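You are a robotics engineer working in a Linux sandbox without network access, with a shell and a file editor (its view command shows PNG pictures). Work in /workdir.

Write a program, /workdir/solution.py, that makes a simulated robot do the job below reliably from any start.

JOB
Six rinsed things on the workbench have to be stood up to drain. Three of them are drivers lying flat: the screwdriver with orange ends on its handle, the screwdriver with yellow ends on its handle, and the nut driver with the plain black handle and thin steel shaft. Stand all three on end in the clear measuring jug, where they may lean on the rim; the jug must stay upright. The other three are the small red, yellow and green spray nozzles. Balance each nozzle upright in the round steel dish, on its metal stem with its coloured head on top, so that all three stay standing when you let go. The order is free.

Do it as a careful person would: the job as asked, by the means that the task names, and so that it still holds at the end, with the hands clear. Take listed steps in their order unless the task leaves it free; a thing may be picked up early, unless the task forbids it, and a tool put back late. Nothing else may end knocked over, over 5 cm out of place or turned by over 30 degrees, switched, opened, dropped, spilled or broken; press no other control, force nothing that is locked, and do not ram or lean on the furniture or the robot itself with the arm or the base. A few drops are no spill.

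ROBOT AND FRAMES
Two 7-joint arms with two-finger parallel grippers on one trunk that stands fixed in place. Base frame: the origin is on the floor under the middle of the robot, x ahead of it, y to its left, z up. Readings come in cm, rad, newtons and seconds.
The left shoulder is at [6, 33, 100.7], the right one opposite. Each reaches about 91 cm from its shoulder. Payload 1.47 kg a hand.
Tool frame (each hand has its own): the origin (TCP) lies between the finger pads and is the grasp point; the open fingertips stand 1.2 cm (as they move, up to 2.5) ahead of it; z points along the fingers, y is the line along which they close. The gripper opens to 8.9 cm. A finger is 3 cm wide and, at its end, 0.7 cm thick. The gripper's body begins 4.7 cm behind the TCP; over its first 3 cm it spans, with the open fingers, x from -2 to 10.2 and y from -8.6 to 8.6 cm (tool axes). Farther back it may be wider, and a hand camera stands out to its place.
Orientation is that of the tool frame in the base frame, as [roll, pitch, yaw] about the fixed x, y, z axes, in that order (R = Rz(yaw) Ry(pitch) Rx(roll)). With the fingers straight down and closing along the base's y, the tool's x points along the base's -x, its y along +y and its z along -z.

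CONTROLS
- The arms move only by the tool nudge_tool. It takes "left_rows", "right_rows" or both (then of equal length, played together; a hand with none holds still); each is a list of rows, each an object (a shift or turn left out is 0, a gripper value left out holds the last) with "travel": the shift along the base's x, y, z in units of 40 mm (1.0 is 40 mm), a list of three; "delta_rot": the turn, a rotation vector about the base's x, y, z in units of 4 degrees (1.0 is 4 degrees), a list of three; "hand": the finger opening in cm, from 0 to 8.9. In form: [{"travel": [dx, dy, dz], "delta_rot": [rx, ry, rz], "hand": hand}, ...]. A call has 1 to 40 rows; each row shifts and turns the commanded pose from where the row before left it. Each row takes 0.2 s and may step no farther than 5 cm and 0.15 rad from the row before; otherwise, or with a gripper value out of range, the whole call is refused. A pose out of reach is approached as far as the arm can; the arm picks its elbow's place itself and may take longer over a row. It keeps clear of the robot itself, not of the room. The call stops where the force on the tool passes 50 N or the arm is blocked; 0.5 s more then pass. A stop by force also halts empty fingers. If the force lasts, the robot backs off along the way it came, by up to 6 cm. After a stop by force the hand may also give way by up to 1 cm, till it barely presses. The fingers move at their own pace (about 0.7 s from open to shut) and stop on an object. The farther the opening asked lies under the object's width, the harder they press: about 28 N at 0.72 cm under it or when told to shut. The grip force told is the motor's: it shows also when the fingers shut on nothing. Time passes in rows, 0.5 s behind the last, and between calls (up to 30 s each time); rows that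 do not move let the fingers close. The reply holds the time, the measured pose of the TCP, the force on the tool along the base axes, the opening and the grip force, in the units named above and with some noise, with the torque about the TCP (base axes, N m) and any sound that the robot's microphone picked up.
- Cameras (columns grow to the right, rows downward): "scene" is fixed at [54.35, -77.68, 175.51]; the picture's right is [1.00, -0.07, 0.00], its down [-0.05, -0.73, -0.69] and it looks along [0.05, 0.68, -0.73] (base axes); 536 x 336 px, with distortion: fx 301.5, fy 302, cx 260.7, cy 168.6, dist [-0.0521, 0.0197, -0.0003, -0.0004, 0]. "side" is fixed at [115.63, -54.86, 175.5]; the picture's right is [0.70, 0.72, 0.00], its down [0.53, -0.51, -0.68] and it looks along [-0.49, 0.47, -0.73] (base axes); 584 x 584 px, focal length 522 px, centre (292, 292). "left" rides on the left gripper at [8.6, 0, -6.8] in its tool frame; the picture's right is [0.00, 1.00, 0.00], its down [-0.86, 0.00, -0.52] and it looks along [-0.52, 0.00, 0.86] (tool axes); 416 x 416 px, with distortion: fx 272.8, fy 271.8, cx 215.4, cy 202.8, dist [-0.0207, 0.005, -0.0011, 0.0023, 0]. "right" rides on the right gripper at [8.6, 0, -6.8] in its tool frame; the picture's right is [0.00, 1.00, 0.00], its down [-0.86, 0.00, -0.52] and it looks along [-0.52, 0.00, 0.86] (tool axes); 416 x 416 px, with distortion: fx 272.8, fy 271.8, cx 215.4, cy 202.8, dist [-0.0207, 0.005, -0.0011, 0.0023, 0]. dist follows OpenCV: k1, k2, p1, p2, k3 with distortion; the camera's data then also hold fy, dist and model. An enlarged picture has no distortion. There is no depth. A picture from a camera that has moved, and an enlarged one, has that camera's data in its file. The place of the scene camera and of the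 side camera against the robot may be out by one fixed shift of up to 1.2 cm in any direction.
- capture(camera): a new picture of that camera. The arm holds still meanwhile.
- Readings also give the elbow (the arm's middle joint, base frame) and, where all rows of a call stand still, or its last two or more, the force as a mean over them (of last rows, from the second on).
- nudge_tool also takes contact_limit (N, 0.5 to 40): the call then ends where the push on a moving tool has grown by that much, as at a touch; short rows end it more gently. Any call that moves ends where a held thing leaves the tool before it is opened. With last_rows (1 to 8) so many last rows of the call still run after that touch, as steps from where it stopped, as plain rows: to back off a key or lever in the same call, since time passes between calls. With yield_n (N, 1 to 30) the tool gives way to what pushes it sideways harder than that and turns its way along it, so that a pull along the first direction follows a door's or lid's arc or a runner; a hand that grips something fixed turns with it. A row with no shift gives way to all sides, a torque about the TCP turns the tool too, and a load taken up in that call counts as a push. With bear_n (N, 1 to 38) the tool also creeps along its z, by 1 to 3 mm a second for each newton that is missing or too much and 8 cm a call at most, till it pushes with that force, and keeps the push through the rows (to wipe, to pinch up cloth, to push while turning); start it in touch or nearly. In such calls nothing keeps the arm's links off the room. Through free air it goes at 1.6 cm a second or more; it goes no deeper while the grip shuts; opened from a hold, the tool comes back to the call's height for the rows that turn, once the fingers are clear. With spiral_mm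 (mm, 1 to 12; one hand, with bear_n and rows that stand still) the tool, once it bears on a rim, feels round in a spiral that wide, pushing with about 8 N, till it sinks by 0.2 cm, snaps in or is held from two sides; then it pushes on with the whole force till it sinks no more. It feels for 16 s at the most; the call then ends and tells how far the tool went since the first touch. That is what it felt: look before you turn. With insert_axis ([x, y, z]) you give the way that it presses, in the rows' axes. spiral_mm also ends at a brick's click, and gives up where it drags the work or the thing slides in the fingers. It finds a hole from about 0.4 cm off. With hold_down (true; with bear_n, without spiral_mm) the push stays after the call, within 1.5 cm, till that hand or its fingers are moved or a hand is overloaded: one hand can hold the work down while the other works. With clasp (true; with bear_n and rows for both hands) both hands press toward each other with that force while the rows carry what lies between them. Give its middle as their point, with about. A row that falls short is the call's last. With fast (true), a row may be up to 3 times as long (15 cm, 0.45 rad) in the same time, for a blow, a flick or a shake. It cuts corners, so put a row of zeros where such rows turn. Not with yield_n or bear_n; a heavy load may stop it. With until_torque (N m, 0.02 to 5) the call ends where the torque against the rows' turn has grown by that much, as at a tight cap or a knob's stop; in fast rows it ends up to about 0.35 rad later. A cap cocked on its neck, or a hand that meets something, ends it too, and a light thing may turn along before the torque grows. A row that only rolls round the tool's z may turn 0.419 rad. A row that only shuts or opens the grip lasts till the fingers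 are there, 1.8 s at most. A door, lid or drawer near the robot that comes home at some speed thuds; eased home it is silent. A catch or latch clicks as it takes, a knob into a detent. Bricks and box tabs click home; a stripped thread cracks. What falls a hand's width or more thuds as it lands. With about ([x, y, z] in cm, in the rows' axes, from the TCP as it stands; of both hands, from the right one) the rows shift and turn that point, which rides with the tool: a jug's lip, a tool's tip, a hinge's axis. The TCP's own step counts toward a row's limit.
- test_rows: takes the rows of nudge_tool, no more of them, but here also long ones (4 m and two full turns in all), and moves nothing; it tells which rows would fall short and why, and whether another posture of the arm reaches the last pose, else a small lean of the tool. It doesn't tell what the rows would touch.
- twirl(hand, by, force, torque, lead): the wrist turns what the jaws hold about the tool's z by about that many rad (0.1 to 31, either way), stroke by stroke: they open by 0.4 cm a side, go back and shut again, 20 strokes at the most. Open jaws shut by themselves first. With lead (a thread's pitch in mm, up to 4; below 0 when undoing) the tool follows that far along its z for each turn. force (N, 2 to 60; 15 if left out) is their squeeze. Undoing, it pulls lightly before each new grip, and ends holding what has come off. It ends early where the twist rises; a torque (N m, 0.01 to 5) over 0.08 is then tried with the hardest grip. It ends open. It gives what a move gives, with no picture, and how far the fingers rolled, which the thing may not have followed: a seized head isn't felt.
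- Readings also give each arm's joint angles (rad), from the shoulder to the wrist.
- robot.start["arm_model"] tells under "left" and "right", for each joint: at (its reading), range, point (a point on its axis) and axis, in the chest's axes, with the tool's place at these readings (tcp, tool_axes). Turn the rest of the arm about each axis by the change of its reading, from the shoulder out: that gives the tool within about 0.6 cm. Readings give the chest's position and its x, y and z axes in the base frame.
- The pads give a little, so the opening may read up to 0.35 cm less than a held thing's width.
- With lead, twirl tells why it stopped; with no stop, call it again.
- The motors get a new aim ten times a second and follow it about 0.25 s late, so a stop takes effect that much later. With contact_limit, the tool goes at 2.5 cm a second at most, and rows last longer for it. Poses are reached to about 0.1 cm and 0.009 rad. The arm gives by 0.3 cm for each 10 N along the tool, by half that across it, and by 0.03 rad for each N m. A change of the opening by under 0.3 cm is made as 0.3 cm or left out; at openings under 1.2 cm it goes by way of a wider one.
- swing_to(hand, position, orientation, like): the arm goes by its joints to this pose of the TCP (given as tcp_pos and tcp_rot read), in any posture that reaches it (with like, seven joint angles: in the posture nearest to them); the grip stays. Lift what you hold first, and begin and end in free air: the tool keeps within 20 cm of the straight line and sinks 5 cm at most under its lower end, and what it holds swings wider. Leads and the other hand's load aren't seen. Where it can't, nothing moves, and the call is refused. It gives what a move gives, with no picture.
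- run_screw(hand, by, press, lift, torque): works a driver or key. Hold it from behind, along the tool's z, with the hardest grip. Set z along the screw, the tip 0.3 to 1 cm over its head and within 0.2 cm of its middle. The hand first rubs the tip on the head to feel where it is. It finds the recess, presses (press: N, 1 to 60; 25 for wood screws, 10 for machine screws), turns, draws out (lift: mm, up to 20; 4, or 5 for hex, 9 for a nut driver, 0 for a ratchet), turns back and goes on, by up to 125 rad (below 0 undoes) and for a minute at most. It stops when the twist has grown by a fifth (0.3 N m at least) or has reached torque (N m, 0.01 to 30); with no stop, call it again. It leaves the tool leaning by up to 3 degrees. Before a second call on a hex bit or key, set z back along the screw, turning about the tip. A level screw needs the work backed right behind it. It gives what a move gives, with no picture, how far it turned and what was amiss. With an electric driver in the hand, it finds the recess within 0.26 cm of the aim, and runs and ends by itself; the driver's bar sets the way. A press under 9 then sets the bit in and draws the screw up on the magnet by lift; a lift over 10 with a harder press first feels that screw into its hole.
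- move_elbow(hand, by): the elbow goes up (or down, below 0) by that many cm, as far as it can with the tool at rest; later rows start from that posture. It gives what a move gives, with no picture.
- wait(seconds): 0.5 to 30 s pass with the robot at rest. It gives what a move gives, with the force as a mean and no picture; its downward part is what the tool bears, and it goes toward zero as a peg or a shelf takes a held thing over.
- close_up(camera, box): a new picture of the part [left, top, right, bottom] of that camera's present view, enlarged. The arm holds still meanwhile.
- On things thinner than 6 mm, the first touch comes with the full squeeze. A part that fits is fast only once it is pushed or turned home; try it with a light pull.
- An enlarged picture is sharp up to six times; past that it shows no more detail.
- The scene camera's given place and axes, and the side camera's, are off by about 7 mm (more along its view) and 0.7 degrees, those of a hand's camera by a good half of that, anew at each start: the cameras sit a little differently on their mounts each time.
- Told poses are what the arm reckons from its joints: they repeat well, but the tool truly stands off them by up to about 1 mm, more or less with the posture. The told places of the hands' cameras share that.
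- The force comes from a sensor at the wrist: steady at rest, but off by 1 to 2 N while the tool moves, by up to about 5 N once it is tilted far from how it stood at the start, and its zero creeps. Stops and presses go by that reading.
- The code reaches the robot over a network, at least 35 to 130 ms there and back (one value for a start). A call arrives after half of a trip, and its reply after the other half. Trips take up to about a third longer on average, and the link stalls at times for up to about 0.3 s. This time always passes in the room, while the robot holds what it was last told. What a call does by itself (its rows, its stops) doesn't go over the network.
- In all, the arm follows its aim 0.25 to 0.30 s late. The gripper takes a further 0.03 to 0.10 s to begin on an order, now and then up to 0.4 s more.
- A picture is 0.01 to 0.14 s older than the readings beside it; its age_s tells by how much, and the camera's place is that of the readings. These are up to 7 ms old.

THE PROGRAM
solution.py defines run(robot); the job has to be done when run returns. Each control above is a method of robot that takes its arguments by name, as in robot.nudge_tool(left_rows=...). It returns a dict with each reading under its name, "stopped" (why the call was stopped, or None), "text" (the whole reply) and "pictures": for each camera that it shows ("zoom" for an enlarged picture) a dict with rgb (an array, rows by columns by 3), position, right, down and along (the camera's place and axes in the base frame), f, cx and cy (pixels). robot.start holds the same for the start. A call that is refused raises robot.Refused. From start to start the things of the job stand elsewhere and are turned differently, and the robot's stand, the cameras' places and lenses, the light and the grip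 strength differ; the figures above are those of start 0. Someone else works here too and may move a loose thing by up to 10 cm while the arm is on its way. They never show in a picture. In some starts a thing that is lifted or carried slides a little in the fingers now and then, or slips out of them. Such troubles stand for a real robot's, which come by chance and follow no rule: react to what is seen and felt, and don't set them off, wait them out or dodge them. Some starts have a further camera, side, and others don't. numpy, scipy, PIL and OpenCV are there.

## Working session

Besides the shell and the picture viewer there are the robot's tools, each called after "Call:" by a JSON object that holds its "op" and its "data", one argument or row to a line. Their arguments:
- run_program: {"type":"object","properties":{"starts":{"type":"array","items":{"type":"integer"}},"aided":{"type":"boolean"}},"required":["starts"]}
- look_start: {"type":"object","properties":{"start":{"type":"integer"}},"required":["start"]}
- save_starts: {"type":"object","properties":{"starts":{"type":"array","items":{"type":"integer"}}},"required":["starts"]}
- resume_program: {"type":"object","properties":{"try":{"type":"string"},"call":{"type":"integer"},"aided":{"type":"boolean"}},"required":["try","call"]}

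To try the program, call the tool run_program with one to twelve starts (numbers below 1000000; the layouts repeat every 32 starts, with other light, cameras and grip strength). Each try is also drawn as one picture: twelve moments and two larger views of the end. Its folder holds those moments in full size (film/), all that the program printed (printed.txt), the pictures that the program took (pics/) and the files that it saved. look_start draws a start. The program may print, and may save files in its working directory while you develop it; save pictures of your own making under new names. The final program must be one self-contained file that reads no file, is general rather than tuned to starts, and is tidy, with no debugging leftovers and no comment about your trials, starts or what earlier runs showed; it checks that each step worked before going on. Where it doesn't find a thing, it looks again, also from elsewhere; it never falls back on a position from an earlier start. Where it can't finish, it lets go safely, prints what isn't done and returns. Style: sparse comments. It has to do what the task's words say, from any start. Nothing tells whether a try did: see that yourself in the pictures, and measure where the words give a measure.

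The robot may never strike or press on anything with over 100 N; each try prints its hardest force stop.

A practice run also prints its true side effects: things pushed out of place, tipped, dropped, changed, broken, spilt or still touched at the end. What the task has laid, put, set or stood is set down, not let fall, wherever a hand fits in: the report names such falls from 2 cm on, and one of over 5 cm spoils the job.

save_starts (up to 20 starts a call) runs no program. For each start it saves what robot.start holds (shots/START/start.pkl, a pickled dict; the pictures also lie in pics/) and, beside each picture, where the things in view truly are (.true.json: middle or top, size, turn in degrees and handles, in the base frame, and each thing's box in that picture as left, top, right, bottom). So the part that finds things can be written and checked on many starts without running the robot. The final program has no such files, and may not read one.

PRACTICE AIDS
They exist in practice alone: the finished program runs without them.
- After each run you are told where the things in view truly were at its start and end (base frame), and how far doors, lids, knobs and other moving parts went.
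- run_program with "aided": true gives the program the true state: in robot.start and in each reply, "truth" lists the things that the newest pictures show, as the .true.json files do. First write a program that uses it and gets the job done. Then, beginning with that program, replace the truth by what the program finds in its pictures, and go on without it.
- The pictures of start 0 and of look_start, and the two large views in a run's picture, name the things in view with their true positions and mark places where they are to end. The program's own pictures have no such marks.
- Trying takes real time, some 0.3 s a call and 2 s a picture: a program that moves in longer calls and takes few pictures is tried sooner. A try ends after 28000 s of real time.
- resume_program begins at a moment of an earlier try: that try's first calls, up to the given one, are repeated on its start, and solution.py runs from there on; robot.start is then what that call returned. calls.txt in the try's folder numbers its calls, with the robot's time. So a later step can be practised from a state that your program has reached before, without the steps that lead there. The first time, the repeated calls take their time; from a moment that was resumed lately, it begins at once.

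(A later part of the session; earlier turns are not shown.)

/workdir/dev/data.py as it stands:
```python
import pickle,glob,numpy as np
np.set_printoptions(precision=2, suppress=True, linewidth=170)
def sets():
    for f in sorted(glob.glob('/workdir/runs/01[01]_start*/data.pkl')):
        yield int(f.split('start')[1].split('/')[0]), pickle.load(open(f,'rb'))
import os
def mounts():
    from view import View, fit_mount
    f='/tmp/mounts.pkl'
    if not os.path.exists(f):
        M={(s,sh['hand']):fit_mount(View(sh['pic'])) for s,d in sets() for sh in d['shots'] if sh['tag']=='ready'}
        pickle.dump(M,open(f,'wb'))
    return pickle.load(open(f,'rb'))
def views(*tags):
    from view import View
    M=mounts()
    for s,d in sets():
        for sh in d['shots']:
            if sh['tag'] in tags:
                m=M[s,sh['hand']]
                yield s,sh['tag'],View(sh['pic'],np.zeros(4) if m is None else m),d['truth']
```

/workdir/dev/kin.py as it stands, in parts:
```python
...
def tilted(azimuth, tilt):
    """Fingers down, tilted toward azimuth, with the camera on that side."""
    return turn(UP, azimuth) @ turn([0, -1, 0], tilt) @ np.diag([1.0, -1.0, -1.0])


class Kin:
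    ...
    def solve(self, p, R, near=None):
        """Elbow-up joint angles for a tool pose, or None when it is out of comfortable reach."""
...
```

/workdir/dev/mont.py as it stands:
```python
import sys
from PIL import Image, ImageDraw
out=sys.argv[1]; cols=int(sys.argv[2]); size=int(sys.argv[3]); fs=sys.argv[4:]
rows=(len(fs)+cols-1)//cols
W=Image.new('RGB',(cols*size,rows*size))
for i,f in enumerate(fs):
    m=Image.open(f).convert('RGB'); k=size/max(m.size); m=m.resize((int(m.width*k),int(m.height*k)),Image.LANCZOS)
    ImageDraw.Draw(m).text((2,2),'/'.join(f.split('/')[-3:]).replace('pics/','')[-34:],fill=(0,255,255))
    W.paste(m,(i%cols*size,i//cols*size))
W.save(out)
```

```bash
cd /workdir; sed -n 1,9p runs/012_start52/calls.txt | cut -c1-300; python - <<'E'
import sys,pickle; sys.path.insert(0,'dev')
from data import *; from kin import *
for s in range(32):
    st=pickle.load(open(f'shots/{s}/start.pkl','rb'))
    if s in(20,2,5,9): print(s,st['left_joint angles'],st['right_joint angles'],st['pictures']['scene']['position'])
    if s==20:
        k=Kin(st,'left'); print(k.solve(np.array([40.,37,127]),tilted(0,45)),k.low,k.high)
E
python dev/mont.py m.png 4 416 $(ls runs/012_start52/pics/*left.png | tail -12)
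```

```text
1 0.8 s nudge_tool
2 2.9 s swing_to
3 8.6 s swing_to
4 9.7 s wait
5 9.8 s capture
6 12.5 s swing_to
7 14.7 s swing_to
8 15.7 s wait
9 15.8 s capture
2 [0.894, 0.023, 0.079, 1.347, -0.002, 1.772, -2.169] [-0.969, -0.635, 0.278, 1.571, 0.201, 2.18, 2.513] [ -10.46 -104.68  159.07]
5 [0.667, -0.194, 0.038, 1.176, 0.009, 2.157, -2.429] [1.304, -0.346, -0.545, 1.422, -0.194, 2.012, -2.44] [ 38.83 -57.82 192.98]
9 [0.763, -0.332, -0.042, 1.438, -0.014, 2.035, -2.421] [1.14, -0.311, -0.435, 1.538, -0.136, 1.885, -2.461] [ 99.5   79.63 207.53]
20 [0.745, -0.225, -0.11, 1.611, -0.024, 1.754, -2.51] [1.241, -0.363, -0.497, 1.524, -0.183, 1.936, -2.436] [ 95.18 -52.25 192.53]
[-0.18 -0.9  -0.01  2.21  0.15  1.05 -0.21] [-3.05 -2.02 -3.05 -0.05 -3.05 -1.66 -3.05] [3.05 2.06 3.05 3.16 3.05 3.11 3.05]
```

View /workdir/m.png

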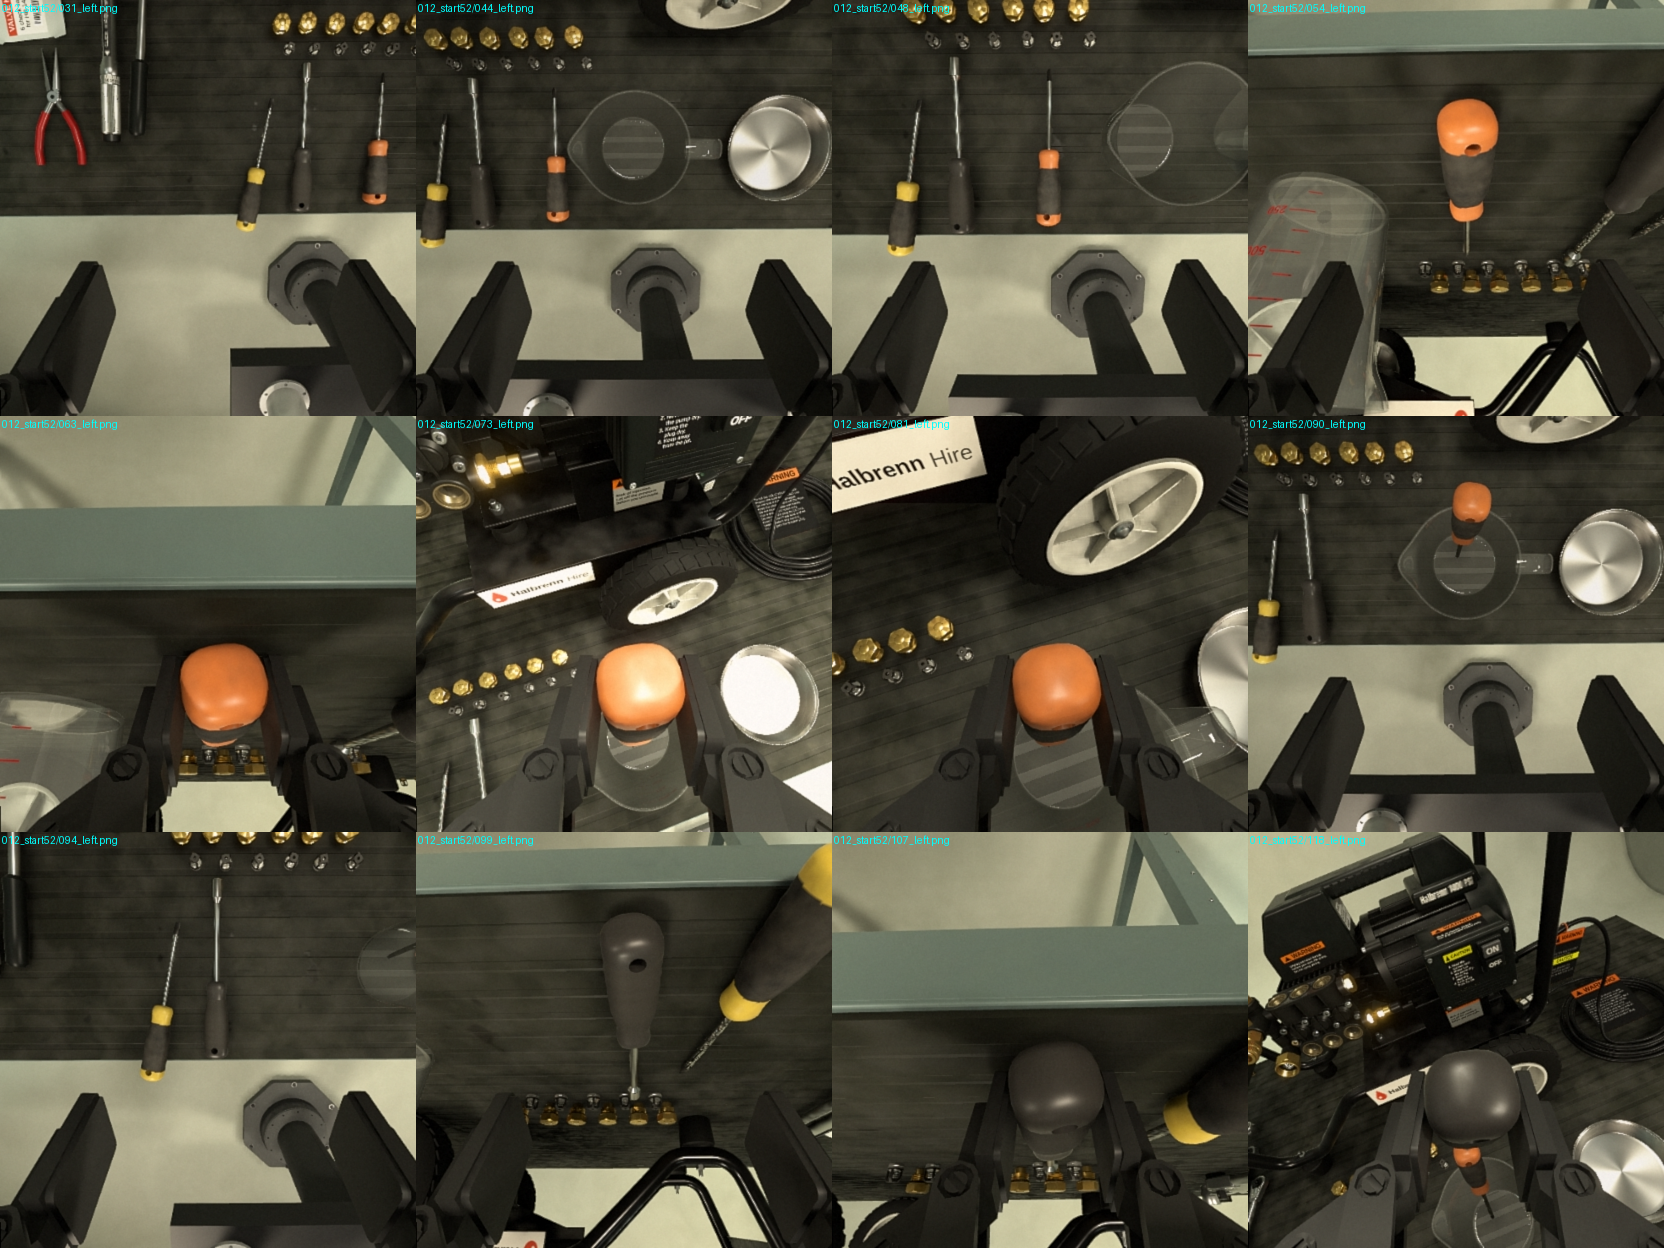

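```bash
cd /workdir; ls; ls dev runs; wc -l dev/*.py; cat dev/build.py; cat dev/kin.py dev/view.py
```

```text
dev
m.png
pics
runs
shots
solution.py
start0
tl.py
dev:
arm.py
base0.py
build.py
data.py
devlog.py
exp1.py
find.py
job.py
kin.py
mont.py
ortho.py
scene.py
t2.py
t_kin.py
view.py

runs:
003_start0
004_start0
005_start5
006_start5
007_start5
008_start5
009_start6
010_start32
010_start33
010_start34
010_start35
010_start36
010_start37
010_start38
010_start39
011_start40
011_start41
011_start42
011_start43
011_start44
011_start45
011_start46
011_start47
011_start48
011_start49
011_start50
011_start51
012_start52
  126 dev/arm.py
   53 dev/base0.py
   13 dev/build.py
   21 dev/data.py
   28 dev/devlog.py
   91 dev/exp1.py
  233 dev/find.py
  498 dev/job.py
  102 dev/kin.py
   10 dev/mont.py
   36 dev/ortho.py
   75 dev/scene.py
   16 dev/t2.py
   23 dev/t_kin.py
  113 dev/view.py
 1438 total
import re, sys
parts = []
for m in ['kin', 'view', 'find', 'scene', 'arm', 'job']:
    s = open(f'/workdir/dev/{m}.py').read()
    parts.append((s.split('# ---\n', 1)[1] if m != 'kin' else s).strip('\n'))
src = '\n\n\n'.join(parts) + '\n'
if 'final' in sys.argv:
    src = ''.join(l for l in src.splitlines(True) if not l.rstrip().endswith('# dev'))
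else:
    src += '\n\n' + open('/workdir/dev/devlog.py').read()
    for extra in sys.argv[1:]: src += '\n\n' + open(extra).read()
open('/workdir/solution.py', 'w').write(src)
compile(src, 'solution.py', 'exec'); print(len(src.splitlines()), 'lines')
import itertools

import cv2
import numpy as np
from scipy.spatial.distance import cdist
from scipy.spatial.transform import Rotation

UP = np.array([0.0, 0.0, 1.0])


def unit(v):
    return v / np.linalg.norm(v, axis=-1, keepdims=True)


def turn(axis, degrees):
    return cv2.Rodrigues(np.asarray(axis, float) * np.radians(degrees))[0]


def rotvec(R):
    return Rotation.from_matrix(R).as_rotvec()


def heading(degrees):
    angle = np.radians(degrees)
    return np.stack([np.cos(angle), np.sin(angle), np.zeros_like(angle)], -1)


def bearing(v):
    return np.degrees(np.arctan2(v[1], v[0]))


def apart(a, b):
    return np.abs((a - b + 180) % 360 - 180)


def level(v):
    return v * [1, 1, 0]


def align(a, b):
    """The shortest turn that takes direction a to direction b."""
    axis = np.cross(a, b)
    size = np.linalg.norm(axis)
    return turn(axis / size, np.degrees(np.arctan2(size, a @ b))) if size > 1e-6 else np.eye(3)


def tilted(azimuth, tilt):
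    """Fingers down, tilted toward azimuth, with the camera on that side."""
    return turn(UP, azimuth) @ turn([0, -1, 0], tilt) @ np.diag([1.0, -1.0, -1.0])


class Kin:
    def __init__(self, start, name):
        model = start['arm_model'][name]
        chest, axes = np.array(start['chest position']), np.array(start['chest axes'])
        self.at = np.array(model['at'])
        self.low, self.high = np.array(model['range']).T
        self.points = chest + np.array(model['point']) @ axes
        self.axes = unit(np.array(model['axis']) @ axes)
        self.tcp = chest + np.array(model['tcp']) @ axes
        self.tool = Rotation.from_matrix((np.array(model['tool_axes']) @ axes).T).as_matrix()
        self.shoulder = self.points[0]

    def forward(self, q):
        R, t = np.eye(3), np.zeros(3)
        points, axes = np.empty((7, 3)), np.empty((7, 3))
        for i in range(7):
            points[i], axes[i] = R @ self.points[i] + t, R @ self.axes[i]
            step = cv2.Rodrigues(axes[i] * (q[i] - self.at[i]))[0]
            R, t = step @ R, step @ (t - points[i]) + points[i]
        return R @ self.tcp + t, R @ self.tool, points, axes

    def solve(self, p, R, near=None):
        """Elbow-up joint angles for a tool pose, or None when it is out of comfortable reach."""
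        wrist = p - 24.7 * R[:, 2] - self.shoulder
        if np.linalg.norm(wrist) > 72:
            return None
        rest = np.array([np.radians(bearing(wrist)) * np.sign(self.axes[0, 2]), 0.2, 0, 1.5, 0, 0.8, 0])
        weight = 0.01 * np.array([1.5, 0.1, 1.5, 0.1, 1.0, 0.1, 0.1])
        if near is not None:
            return self.descend(p, R, near, near, weight)
        roll = rotvec(self.forward(rest)[1].T @ R)[2]
        rolls = [roll] if abs(roll) < 2.2 else [-2.6, 2.6]
        found = [self.descend(p, R, np.r_[rest[:6], r], rest, weight) for r in rolls]
        return min((q for q in found if q is not None), default=None,
                   key=lambda q: np.linalg.norm(weight * (q - rest)))

    def descend(self, p, R, q, rest, weight):
        low, high = self.low + 0.2, self.high - 0.2
        low[3], high[3] = 0.65, 2.6
        for _ in range(60):
            at, now, points, axes = self.forward(q)
            miss = np.r_[(p - at) / 20, rotvec(R @ now.T)]
            over = np.clip(q, low, high) - q
            J = np.vstack([np.cross(axes, at - points).T / 20, axes.T])
            step = np.linalg.solve(J.T @ J + np.diag(weight ** 2 + (over != 0) * 0.1 + 2e-4),
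                                   J.T @ miss + weight ** 2 * (rest - q) + 0.1 * over)
            q = q + step * min(1.0, 0.4 / (np.abs(step).max() + 1e-9))
            if np.abs(step).max() < 2e-3:
                break
        inside = np.all(np.abs(np.clip(q, low, high) - q) < 0.05)
        return q if inside and np.linalg.norm(miss) < 0.01 else None
from kin import *
# ---
LENS = np.array([8.6, 0.0, -6.8])
LENS_AXES = np.array([[0, 1, 0], [-0.8557, 0, -0.5175], [-0.5175, 0, 0.8557]])
HUES = {'red': (-8, 13), 'orange': (19, 13), 'yellow': (52, 17), 'green': (142, 35)}
BENCH_TINT = np.float32([1.02, 1.05, 0.93])
FINGER_EDGES = [[(1.35, 5.23, 0.2), (1.35, 5.23, 0.8)], [(1.35, 5.08, 1.17), (1.35, 4.67, 1.17)],
                [(1.0, 4.42, 1.1), (-1.0, 4.42, 1.1)], [(-1.5, 4.42, 0.5), (-1.5, 4.42, -0.3)]]


def climb(score, start, span, steps=9, rounds=4):
    """Grid search that narrows around its best point; score rates an array of candidates."""
    best, span = np.array(start, float), np.array(span, float)
    for _ in range(rounds):
        cube = np.stack(np.meshgrid(*[np.linspace(-1, 1, steps)] * len(best)), -1).reshape(-1, len(best))
        values = score(best + span * cube)
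        best, span = best + span * cube[values.argmax()], span * 2.5 / (steps - 1)
        steps = min(steps, 7)
    return best, values.max()


def ramp(value, low, high):
    return np.clip((value - low) / (high - low), 0, 1)


def blur(layer, sigma):
    return cv2.GaussianBlur(layer, (0, 0), sigma)


class View:
    """One picture and its camera; mount corrects the camera's place (cm, own axes) and its roll."""

    def __init__(self, picture, mount=(0.0, 0.0, 0.0, 0.0)):
        self.rgb, self.mount = np.asarray(picture['rgb'], np.float32), mount
        told = Rotation.from_matrix([picture['right'], picture['down'], picture['along']]).as_matrix()
        self.eye = np.array(picture['position'], float) + np.array(mount[:3]) @ told
        self.axes = turn(UP, mount[3]) @ told
        self.f = np.array([picture['f'], picture.get('fy', picture['f'])], float)
        self.centre = np.array([picture['cx'], picture['cy']]) - 0.5
        self.dist = np.array(picture.get('dist', np.zeros(5)), float)
        self.grey = blur(self.rgb.mean(-1), 0.6)
        dark = self.rgb[self.grey <= np.percentile(self.grey, 40)].mean(0) + 1
        self.dark = dark.mean()
        unclipped = 1 - 0.6 * ramp(self.rgb.max(-1, keepdims=True), 200, 255)
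        self.even = self.rgb * (BENCH_TINT * self.dark / dark) ** unclipped

    def colour(self, name):
        """How much each pixel looks like that paint, from 0 to 1."""
        hue, vivid, value = np.moveaxis(cv2.cvtColor(self.even, cv2.COLOR_RGB2HSV), -1, 0)
        middle, width = HUES[name.split()[0]]
        off = np.abs((hue - middle + 180) % 360 - 180)
        return (ramp(width - off, -3, 3) * ramp(vivid, 0.1, 0.3) * ramp(vivid * value / self.dark, 0.3, 1.0))

    def sees(self, points):
        """Whether the points lie in the picture, clear of the open fingers."""
        slopes = self.slopes(points)
        pixels, side, low = self.pixels(slopes), np.abs(slopes[..., 0]), slopes[..., 1]
        inside = np.all((pixels >= 1) & (pixels <= np.array(self.grey.shape[::-1]) - 2), -1)
        return inside & (low < 0.62) & ((low < 0.16) | (side < 0.34))

    def rays(self, pixels):
        slopes = cv2.undistortPoints((np.reshape(pixels, (-1, 1, 2)) - self.centre) / self.f, np.eye(3), self.dist)
        return unit(np.c_[slopes[:, 0], np.ones(len(slopes))] @ self.axes)

    def ground(self, pixels, height):
        rays = self.rays(pixels)
        return self.eye + rays * (height - self.eye[2]) / np.minimum(rays[:, 2:], -0.05)

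    def slopes(self, points):
        local = (points - self.eye) @ self.axes.T
        return local[..., :2] / np.maximum(local[..., 2:], 1e-3)

    def pixels(self, slopes):
        x, y = np.moveaxis(np.clip(slopes, -1.5, 1.5), -1, 0)
        k1, k2, p1, p2, k3 = self.dist
        r2 = x * x + y * y
        gain = 1 + r2 * (k1 + r2 * (k2 + r2 * k3))
        bent = np.stack([x * gain + 2 * p1 * x * y + p2 * (r2 + 2 * x * x),
                         y * gain + p1 * (r2 + 2 * y * y) + 2 * p2 * x * y], -1)
        return (bent * self.f + self.centre).astype(np.float32)

    def read(self, layer, pixels):
        flat = pixels.reshape(-1, 2)
        rows = np.pad(flat, ((0, -len(flat) % 512), (0, 0))).reshape(-1, 512, 2)
        values = cv2.remap(layer, rows, None, cv2.INTER_LINEAR, borderMode=cv2.BORDER_REPLICATE)
        return values.reshape(-1, *layer.shape[2:])[:len(flat)].reshape(*pixels.shape[:-1], *layer.shape[2:])

    def at(self, layer, points):
        return self.read(layer, self.pixels(self.slopes(points)))


def fit_mount(view):
    """The camera's mounting error from the outline of the open fingers, or None on a dark ground."""
    sides = np.repeat([1, -1], len(FINGER_EDGES))
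    points = np.array([np.linspace(a, b, 5) * [1, side, 1] for side in (1, -1) for a, b in FINGER_EDGES])
    points = (points - LENS) @ LENS_AXES.T
    along = unit(np.diff((points[..., :2] / points[..., 2:])[:, ::4], axis=1))
    out = 0.006 * sides[:, None, None] * along[..., ::-1] * [-1, 1]

    def both_sides(mounts, reach=1.0):
        local = points - mounts[:, None, None, :3]
        slopes = local[..., :2] / local[..., 2:]
        slopes = slopes + np.radians(mounts[:, None, None, 3:]) * slopes[..., ::-1] * [-1, 1]
        return [view.read(view.grey, view.pixels(slopes + way * reach * out)) for way in (1, -1)]

    def contrast(mounts):
        outside, inside = both_sides(mounts)
        return ((outside - inside) / (outside + 60)).mean((1, 2))

    shift, _ = climb(lambda c: contrast(np.c_[c, np.zeros(len(c))]), np.zeros(3), [1.1, 1.1, 1.9], 21, 2)
    mount, _ = climb(contrast, np.r_[shift, 0], [0.05, 0.05, 0.15, 0.8], 7)
    outside, inside = both_sides(mount[None], 1.7)
    return mount if (outside > 1.5 * inside).mean() > 0.9 else None
```

```bash
cd /workdir; cat dev/find.py dev/scene.py
```

```text
from view import *
# ---
# The washer and its loose parts stand this far behind the bench's front edge.
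WASHER_DEPTH, PARTS_DEPTH, PARTS_HEIGHT = 29.0, 25.0, 3.5


class Bench:
    """The top's height and its front edge: inward is the edge's normal, front its distance."""

    def __init__(self, top, facing, front):
        self.top, self.front = top, front
        self.inward, self.across = heading(facing), heading(facing + 90)

    def depth(self, points):
        return points @ self.inward - self.front

    def point(self, depth, across, height=0.0):
        return (np.multiply.outer(self.front + np.asarray(depth), self.inward)
                + np.multiply.outer(across, self.across) + (self.top + height) * UP)


def fit_edge(views, top):
    """The line nearest the robot where the bright floor meets the dark top."""
    along = np.arange(-70, 70.1, 3.5)[:, None]

    def step(lines, gaps):
        inward, total = heading(lines[:, :1]), 0
        points = inward * lines[:, 1, None, None] + heading(lines[:, :1] + 90) * along + top * UP
        for view in views:
            ratios = [view.at(view.grey, points - gap * inward) / (view.at(view.grey, points + gap * inward) + 5)
                      for gap in gaps]
            total += (ramp(np.min(ratios, 0), 1.1, 2.6) * view.sees(points)).sum(1)
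        return total

    lines = np.stack(np.meshgrid(np.arange(-90, 90.1, 1.5), np.arange(25, 90.1, 1.0)), -1).reshape(-1, 2)
    line = lines[step(lines, (1.5, 4.0)).argmax()]
    line, support = climb(lambda c: step(c, (0.3, 1.0)), line, [2.5, 2.5], 21, 3)
    return Bench(top, *line) if support > 5 else None


def fit_top(first, second, bench, reach):
    """The height at which the top's grain matches in two views."""
    depth, across = np.meshgrid(np.arange(-1, 23, 0.15), np.arange(-90, 90, 0.15), indexing='ij')
    plane = bench.point(depth, across)
    plane = plane[:, (first.sees(plane) & second.sees(plane)).mean(0) > 0.5]
    if plane.shape[1] < 60:
        return None

    def grain(view, rise):
        flat = np.log(view.at(view.grey, plane + rise * UP) + 5)
        fine = blur(flat, 1.0) - blur(flat, 4.0)
        return fine / np.sqrt(blur(fine * fine, 6.0) + 1e-5) * (blur(flat, 4.0) < np.log(2.2 * view.dark + 5))

    def match(rises):
        return np.array([np.mean(grain(first, rise) * grain(second, rise)) for rise in rises[:, 0]])

    rise, quality = climb(match, [0.0], [reach], int(8 * reach) + 1, 3)
    return bench.top + rise[0], quality


def placed(poses, shape, height):
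    """The (along, across) points of a shape for each pose (x, y, yaw), at one height."""
    shape = np.asarray(shape, float)
    along, across = heading(poses[:, 2:3]), heading(poses[:, 2:3] + 90)
    origin = np.c_[poses[:, :2], np.full(len(poses), height)][:, None]
    return origin + along * shape[:, :1] + across * shape[:, 1:]


def grid(along, across):
    return np.array([(a, b) for a in along for b in across], float)


def spots(view, bench, height, step, deepest=25):
    """Places over the bench's front strip that the view shows."""
    middle = view.eye @ bench.across
    points = bench.point(*np.meshgrid(np.arange(0, deepest, step), middle + np.arange(-45, 45, step)), height)
    return points[view.sees(points)]


JUG_HEIGHT, JUG_RADIUS, DISH_HEIGHT, DISH_RADIUS, DISH_FLOOR = 14.5, 5.85, 4.2, 7.5, 1.4


def jug_rim(angles):
    """The rim's radius by the angle from the handle; the spout lies opposite."""
    return JUG_RADIUS + 1.2 * np.exp(-np.abs((angles % 360 - 180) / 19) ** 1.6)


def find_jug(view, bench):
    """The jug's axis and the bearing of its handle as (x, y, yaw), and how well it fits."""
    height = bench.top + JUG_HEIGHT

    def rim(poses, angles, radii):
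        middle, inner, outer = (view.at(view.grey, placed(poses, (radii + off)[:, None] * heading(angles)[:, :2], height))
                                for off in (0, -0.45, 0.45))
        return np.clip((middle - np.maximum(inner, outer)) / (0.15 * view.dark + 0.05 * middle), -0.3, 1).mean(1)

    def whole(poses):
        angles = np.arange(0, 360, 6.0)
        inner, left, right = (view.at(view.grey, placed(poses, grid([6.8, 7.4, 8.0, 8.6], [off]), height - 1))
                              for off in (0, 1.6, -1.6))
        handle = np.clip((2 * inner - left - right) / view.dark, -0.3, 0.5).mean(1)
        return rim(poses, angles, jug_rim(angles)) + 0.3 * handle

    seeds = spots(view, bench, JUG_HEIGHT, 0.25) * [1, 1, 0]
    if not len(seeds):
        return None, 0
    seeds = seeds[np.argsort(-rim(seeds, np.arange(0, 360, 20.0), np.full(18, JUG_RADIUS)))[:40]]
    poses = (seeds[:, None] + np.arange(0, 360, 6)[:, None] * UP).reshape(-1, 3)
    return climb(whole, poses[whole(poses).argmax()], [0.4, 0.4, 8], 7, 3)


def find_dish(view, bench):
    """The dish's middle as (x, y), and how well it fits."""
    def score(places, count=48):
        poses, ring = np.c_[places[:, :2], np.zeros(len(places))], heading(np.arange(count) * 360 / count)[:, :2]
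        inner, outer = (view.at(view.grey, placed(poses, radius * ring, bench.top + DISH_HEIGHT)) + 5
                        for radius in (DISH_RADIUS - 0.25, DISH_RADIUS + 0.3))
        floor = view.at(view.grey, placed(poses, 4.5 * ring[::4], bench.top + DISH_FLOOR))
        return np.tanh(1.5 * np.abs(np.log(inner / outer))).mean(1) * ramp(floor / view.dark, 1.2, 2.2).mean(1)

    seeds = spots(view, bench, DISH_HEIGHT, 0.35)
    if not len(seeds):
        return None, 0
    return climb(score, seeds[score(seeds, 24).argmax(), :2], [0.5, 0.5], 9, 3)


# Lengths from the neck to the handle's end and to the tip.
DRIVERS = {'orange screwdriver': (10.35, 10.0), 'yellow screwdriver': (10.7, 10.7), 'nut driver': (10.45, 12.45)}
NOZZLES = ('red nozzle', 'yellow nozzle', 'green nozzle')
AXIS_HEIGHT = 1.55


def find_drivers(view, bench, kinds=DRIVERS, near=None):
    """For each kind, the best fitting lying driver as (neck x, neck y, yaw to the tip), and its score."""
    paint = {kind: blur(view.colour(kind), 0.7) for kind in DRIVERS if kind != 'nut driver'}
    painted = np.maximum(*paint.values())
    smooth = np.log(blur(view.even, 1.2) + 5)
    purple = (smooth[..., 0] + smooth[..., 2]) / 2 - smooth[..., 1]

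    def look(layer, poses, along, across, radius=0.0):
        shape = grid(along, across)
        bulge = np.sqrt(np.maximum(radius ** 2 - shape[:, 1:] ** 2, 0))
        points = placed(poses, shape, bench.top + AXIS_HEIGHT) + bulge * UP
        return view.at(layer, points).reshape(len(poses), len(along), -1)

    def steel(poses, along, gap=0.75, full=0.9):
        left, middle, right = np.moveaxis(look(view.grey, poses, along, [-gap, 0, gap]), -1, 0)
        bright = np.maximum(middle - np.maximum(left, right), 0)
        dim = np.maximum(np.minimum(left, right) - middle, 0) / 2
        on_bench = np.minimum(left, right) < 2.2 * view.dark
        return np.tanh(np.where(on_bench, bright, dim) / (full * view.dark)).mean(1)

    def score(kind, poses):
        butt, tip = DRIVERS[kind]
        shaft = np.linspace(0.2, tip - (2.9 if kind == 'nut driver' else 1.7), 20)
        shaft = (steel(poses, shaft) + steel(poses, shaft + 0.1, full=3.0)) / 1.5
        if kind != 'nut driver':
            colour = paint[kind]
            ends = (look(colour, poses, [-2.2, -1.3, -0.45], [-1.0, 0, 1.0], 1.3).mean((1, 2))
                    + look(colour, poses, [0.7 - butt, 1.4 - butt], [-1.2, 1.2], 1.5).mean((1, 2))) / 2
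            around = (look(colour, poses, [2.1 - butt, -5.5, -2.75], [-0.7, 0.7], 1.3).mean((1, 2))
                      + look(colour, poses, [-0.35 - butt, 0.35], [-0.7, 0.7]).mean((1, 2)) / 2
                      + look(colour, poses, [-1.3], [-1.7, 1.7]).mean((1, 2)) / 2)
            return 0.7 * (ends - around) + 0.4 * shaft
        handle = np.linspace(-9.0, -1.0, 9)
        tint = look(purple, poses, handle, [-2.3, -0.7, 0, 0.7, 2.3]) @ [-1 / 2, 1 / 3, 1 / 3, 1 / 3, -1 / 2]
        light = look(view.grey, poses, handle, [-0.7, 0, 0.7], 1.5) / view.dark
        socket = steel(poses, np.linspace(tip - 2.4, tip - 0.2, 8), 1.1)
        ends = (steel(poses, [0.2, tip - 0.2], 1.1, 2.0) - steel(poses, [-0.2, tip + 0.2], 1.1, 2.0)
                - steel(poses, [-1.5, -0.7, tip + 0.7, tip + 1.5], 1.1, 2.0))
        return (0.45 * shaft + 0.2 * socket + 0.2 * ends + 0.3 * np.clip(tint / 0.04, -1, 1).mean(1)
                - ramp(light, 2.6, 3.8).mean((1, 2)) - ramp(steel(poses, handle, 1.1, 2.0), 0.25, 1.25)
                - 2 * look(painted, poses, [-9.5, -2, -1, tip - 1.5, tip + 0.8], [-0.9, 0.9], 1.3).mean((1, 2)))

    def refine(kind, pose):
        def moved(moves):
            yaw = pose[2] + moves[:, 2]
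            pivot = pose + (3 + moves[:, :1]) * heading(pose[2]) + moves[:, 1:2] * heading(pose[2] + 90)
            return np.c_[(pivot - 3 * heading(yaw))[:, :2], yaw]

        move, quality = climb(lambda moves: score(kind, moved(moves)), np.zeros(3), [1.2, 0.4, 4], 9, 4)
        return moved(move[None])[0], quality

    def fan(strength, count):
        best = seeds[np.argsort(-view.at(strength, seeds))[:count]] * [1, 1, 0]
        return (best[:, None] + np.arange(0, 360, 4)[:, None] * UP).reshape(-1, 3)

    def guesses(kind):
        if kind == 'nut driver':
            ridge = cv2.morphologyEx(view.grey, cv2.MORPH_TOPHAT, np.ones((2 * int(view.f[0] / 80) + 1,) * 2))
            poses = fan(ridge / (view.grey - ridge + view.dark), 2500)
            poses = poses[np.argsort(-steel(poses, np.linspace(-2.5, 2.5, 5)))[:5000]]
            return poses - 3.0 * heading(poses[:, 2])
        poses = fan(blur(paint[kind], view.f[0] / 100), 900)
        rough = look(paint[kind], poses, [0, -4.0, -8.2], [-0.9, 0.9], 1.3).mean(2) @ [1, -1, 1]
        poses = poses[np.argsort(-rough)[:3000]]
        return poses + 1.3 * heading(poses[:, 2])

    seeds = spots(view, bench, AXIS_HEIGHT, 0.25)
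    if near is not None:
        seeds = seeds[np.linalg.norm(seeds[:, :2] - near[:2], axis=1) < 18]
    found = {}
    for kind in kinds if len(seeds) else ():
        poses, (butt, tip) = guesses(kind), DRIVERS[kind]
        pose, quality = refine(kind, poses[score(kind, poses).argmax()])
        if view.sees(placed(pose[None], grid([1 - butt, 0, tip - 1], [0]), bench.top + AXIS_HEIGHT)).all():
            found[kind] = pose, quality
    return found


HEAD_RADIUS, HEAD_HEIGHT, HEAD_LENGTH, LYING_HEIGHT = 1.1, 2.52, 1.15, 1.05


def find_heads(view, colour):
    """Blobs of a nozzle head's colour: the ray to each and the distance its size implies."""
    mask = (blur(view.colour(colour), 0.7) > 0.45).astype(np.uint8)
    mask = cv2.morphologyEx(mask, cv2.MORPH_CLOSE, np.ones((3, 3)))
    heads = []
    for outline in cv2.findContours(mask, cv2.RETR_EXTERNAL, cv2.CHAIN_APPROX_NONE)[0]:
        hull = cv2.convexHull(outline)
        if cv2.contourArea(hull) < 30 or cv2.contourArea(outline) < 0.5 * cv2.contourArea(hull):
            continue
        rays = view.rays(hull[:, 0].astype(float))
        facing = unit(rays.mean(0))
        frame = unit(np.cross(facing, view.axes[1]))
        frame = np.array([frame, np.cross(facing, frame)])
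        flat = np.float32(1000 * (rays @ frame.T) / (rays @ facing)[:, None])
        moments, sides = cv2.moments(flat), sorted(cv2.minAreaRect(flat)[1])
        ray = unit(facing + np.array([moments['m10'], moments['m01']]) / moments['m00'] / 1000 @ frame)
        radius = np.sqrt(moments['m00'] / np.pi) / 1000
        if sides[1] < 2.2 * sides[0] and view.sees(view.eye + 10 * (ray + 0.9 * radius * np.r_[frame, -frame])).all():
            heads.append((ray, HEAD_RADIUS / radius))
    return heads
from find import *
# ---
def finger_reach(opening):
    return np.sqrt(5.5 ** 2 - (opening / 2 - 0.9) ** 2) - 2.99


def hand_balls(opening):
    """Balls (x, y, z, radius) that outline the hand and wrist in the tool frame."""
    tip, half = finger_reach(opening), opening / 2
    profile = [(0, 0), (0.75, 0), (0, 1.2), (1.4, 1.3), (0, 2.5), (1.4, 2.5), (1.4, 3.8)]
    balls = [(x, half + y, tip - back, 0) for x in (-1.5, -0.5, 0.5, 1.5) for y, back in profile]
    balls += [(0, *at, 1.5) for at in np.linspace((half + 0.6, tip - 4.4), (4.3 + 0.34 * opening, -5), 4)]
    balls += [(0, y, z, radius) for z, radius in ((-6.4, 2.4), (-9, 3.0), (-12, 3.5), (-15, 3.9)) for y in (0, 3)]
    balls += [(x, 0, z, 1.9) for x, z in ((9.4, -7.8), (9.2, -9.2), (7, -10.5), (4.5, -12), (-4.2, -9), (-4.2, -11))]
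    balls += [(0, 0, -19, 4.5), (0, 0, -24.7, 5.0), (-7.6, 0, -24.7, 5.0)]
    balls = np.array(balls, float)
    return np.r_[balls, balls[balls[:, 1] > 0] * [1, -1, 1, 1]]


def handle_radius(behind_neck):
    return np.interp(behind_neck, [0, 3, 6, 9], [1.3, 1.25, 1.6, 1.7])


def driver_balls(kind, neck, axis):
    butt, tip = DRIVERS[kind]
    back, ahead = np.linspace(1.0, butt - 1.4, 7), np.linspace(0.5, tip - 0.4, 14)
    radii = np.r_[handle_radius(back), np.where((kind == 'nut driver') & (ahead > 9.5), 0.6, 0.35)]
    return np.c_[neck + np.r_[-back, ahead][:, None] * axis, radii]


def nozzle_balls(head, axis):
    return np.c_[head - np.array([[0], [1.2], [2.0]]) * axis, [1.2, 0.55, 0.45]]


def carried(balls, p, R):
    """Tool-frame balls in the base frame, for one pose or an array of poses."""
    centres = balls[:, :3] @ np.swapaxes(R, -1, -2) + np.asarray(p)[..., None, :]
    return np.concatenate([centres, np.broadcast_to(balls[:, 3:], centres[..., :1].shape)], -1)


class Scene:
    """What is known of the bench: drivers as (neck, axis to the tip), nozzles as (head, axis to the top)."""

    def __init__(self, bench):
        self.bench, self.jug, self.dish, self.things = bench, None, None, {}

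    def balls(self, name):
        return driver_balls(name, *self.things[name]) if name in DRIVERS else nozzle_balls(*self.things[name])

    def things_gap(self, balls, skip=()):
        others = [self.balls(name) for name in self.things if name not in skip]
        if not others:
            return np.full(balls.shape[:-2], 50.0)
        others = np.concatenate(others)
        gaps = cdist(balls[..., :3].reshape(-1, 3), others[:, :3]) - others[:, 3]
        return (gaps.min(1).reshape(balls.shape[:-1]) - balls[..., 3]).min(-1)

    def gap(self, balls, skip=()):
        """The least clearance of the balls; the flat tops of bench and dish count fourfold."""
        points, radii = balls[..., :3], balls[..., 3]
        height, depth = points[..., 2] - self.bench.top, self.bench.depth(points)
        gaps = [np.maximum(4 * (height - radii), -depth - radii), WASHER_DEPTH - depth - radii,
                np.maximum(PARTS_DEPTH - depth, height - PARTS_HEIGHT) - radii]
        if self.jug is not None and 'jug' not in skip:
            handle = heading(self.jug[2])[:2]
            for offset, radius in ((0, 6.1), (-5.5, 1.8), (7.3, 1.3), (9.0, 1.3)):
                out = np.linalg.norm(points[..., :2] - self.jug[:2] - offset * handle, axis=-1) - radius
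                up = height - JUG_HEIGHT + 0.7 * (offset > 0)
                gaps.append(np.hypot(np.maximum(out, 0), np.maximum(up, 0)) + np.minimum(np.maximum(out, up), 0) - radii)
        if self.dish is not None:
            out = np.linalg.norm(points[..., :2] - self.dish, axis=-1)
            wall = np.abs(out - np.interp(height, [DISH_FLOOR, DISH_HEIGHT], [6.5, 7.2])) - 0.35
            gaps.append(np.hypot(np.maximum(wall, 0), np.maximum(height - DISH_HEIGHT, 0)) - radii)
            gaps.append(np.where(out < 6.5, 4 * (height - DISH_FLOOR - radii), 50))
        return np.minimum(np.min(gaps, 0).min(-1), self.things_gap(balls, skip))
```

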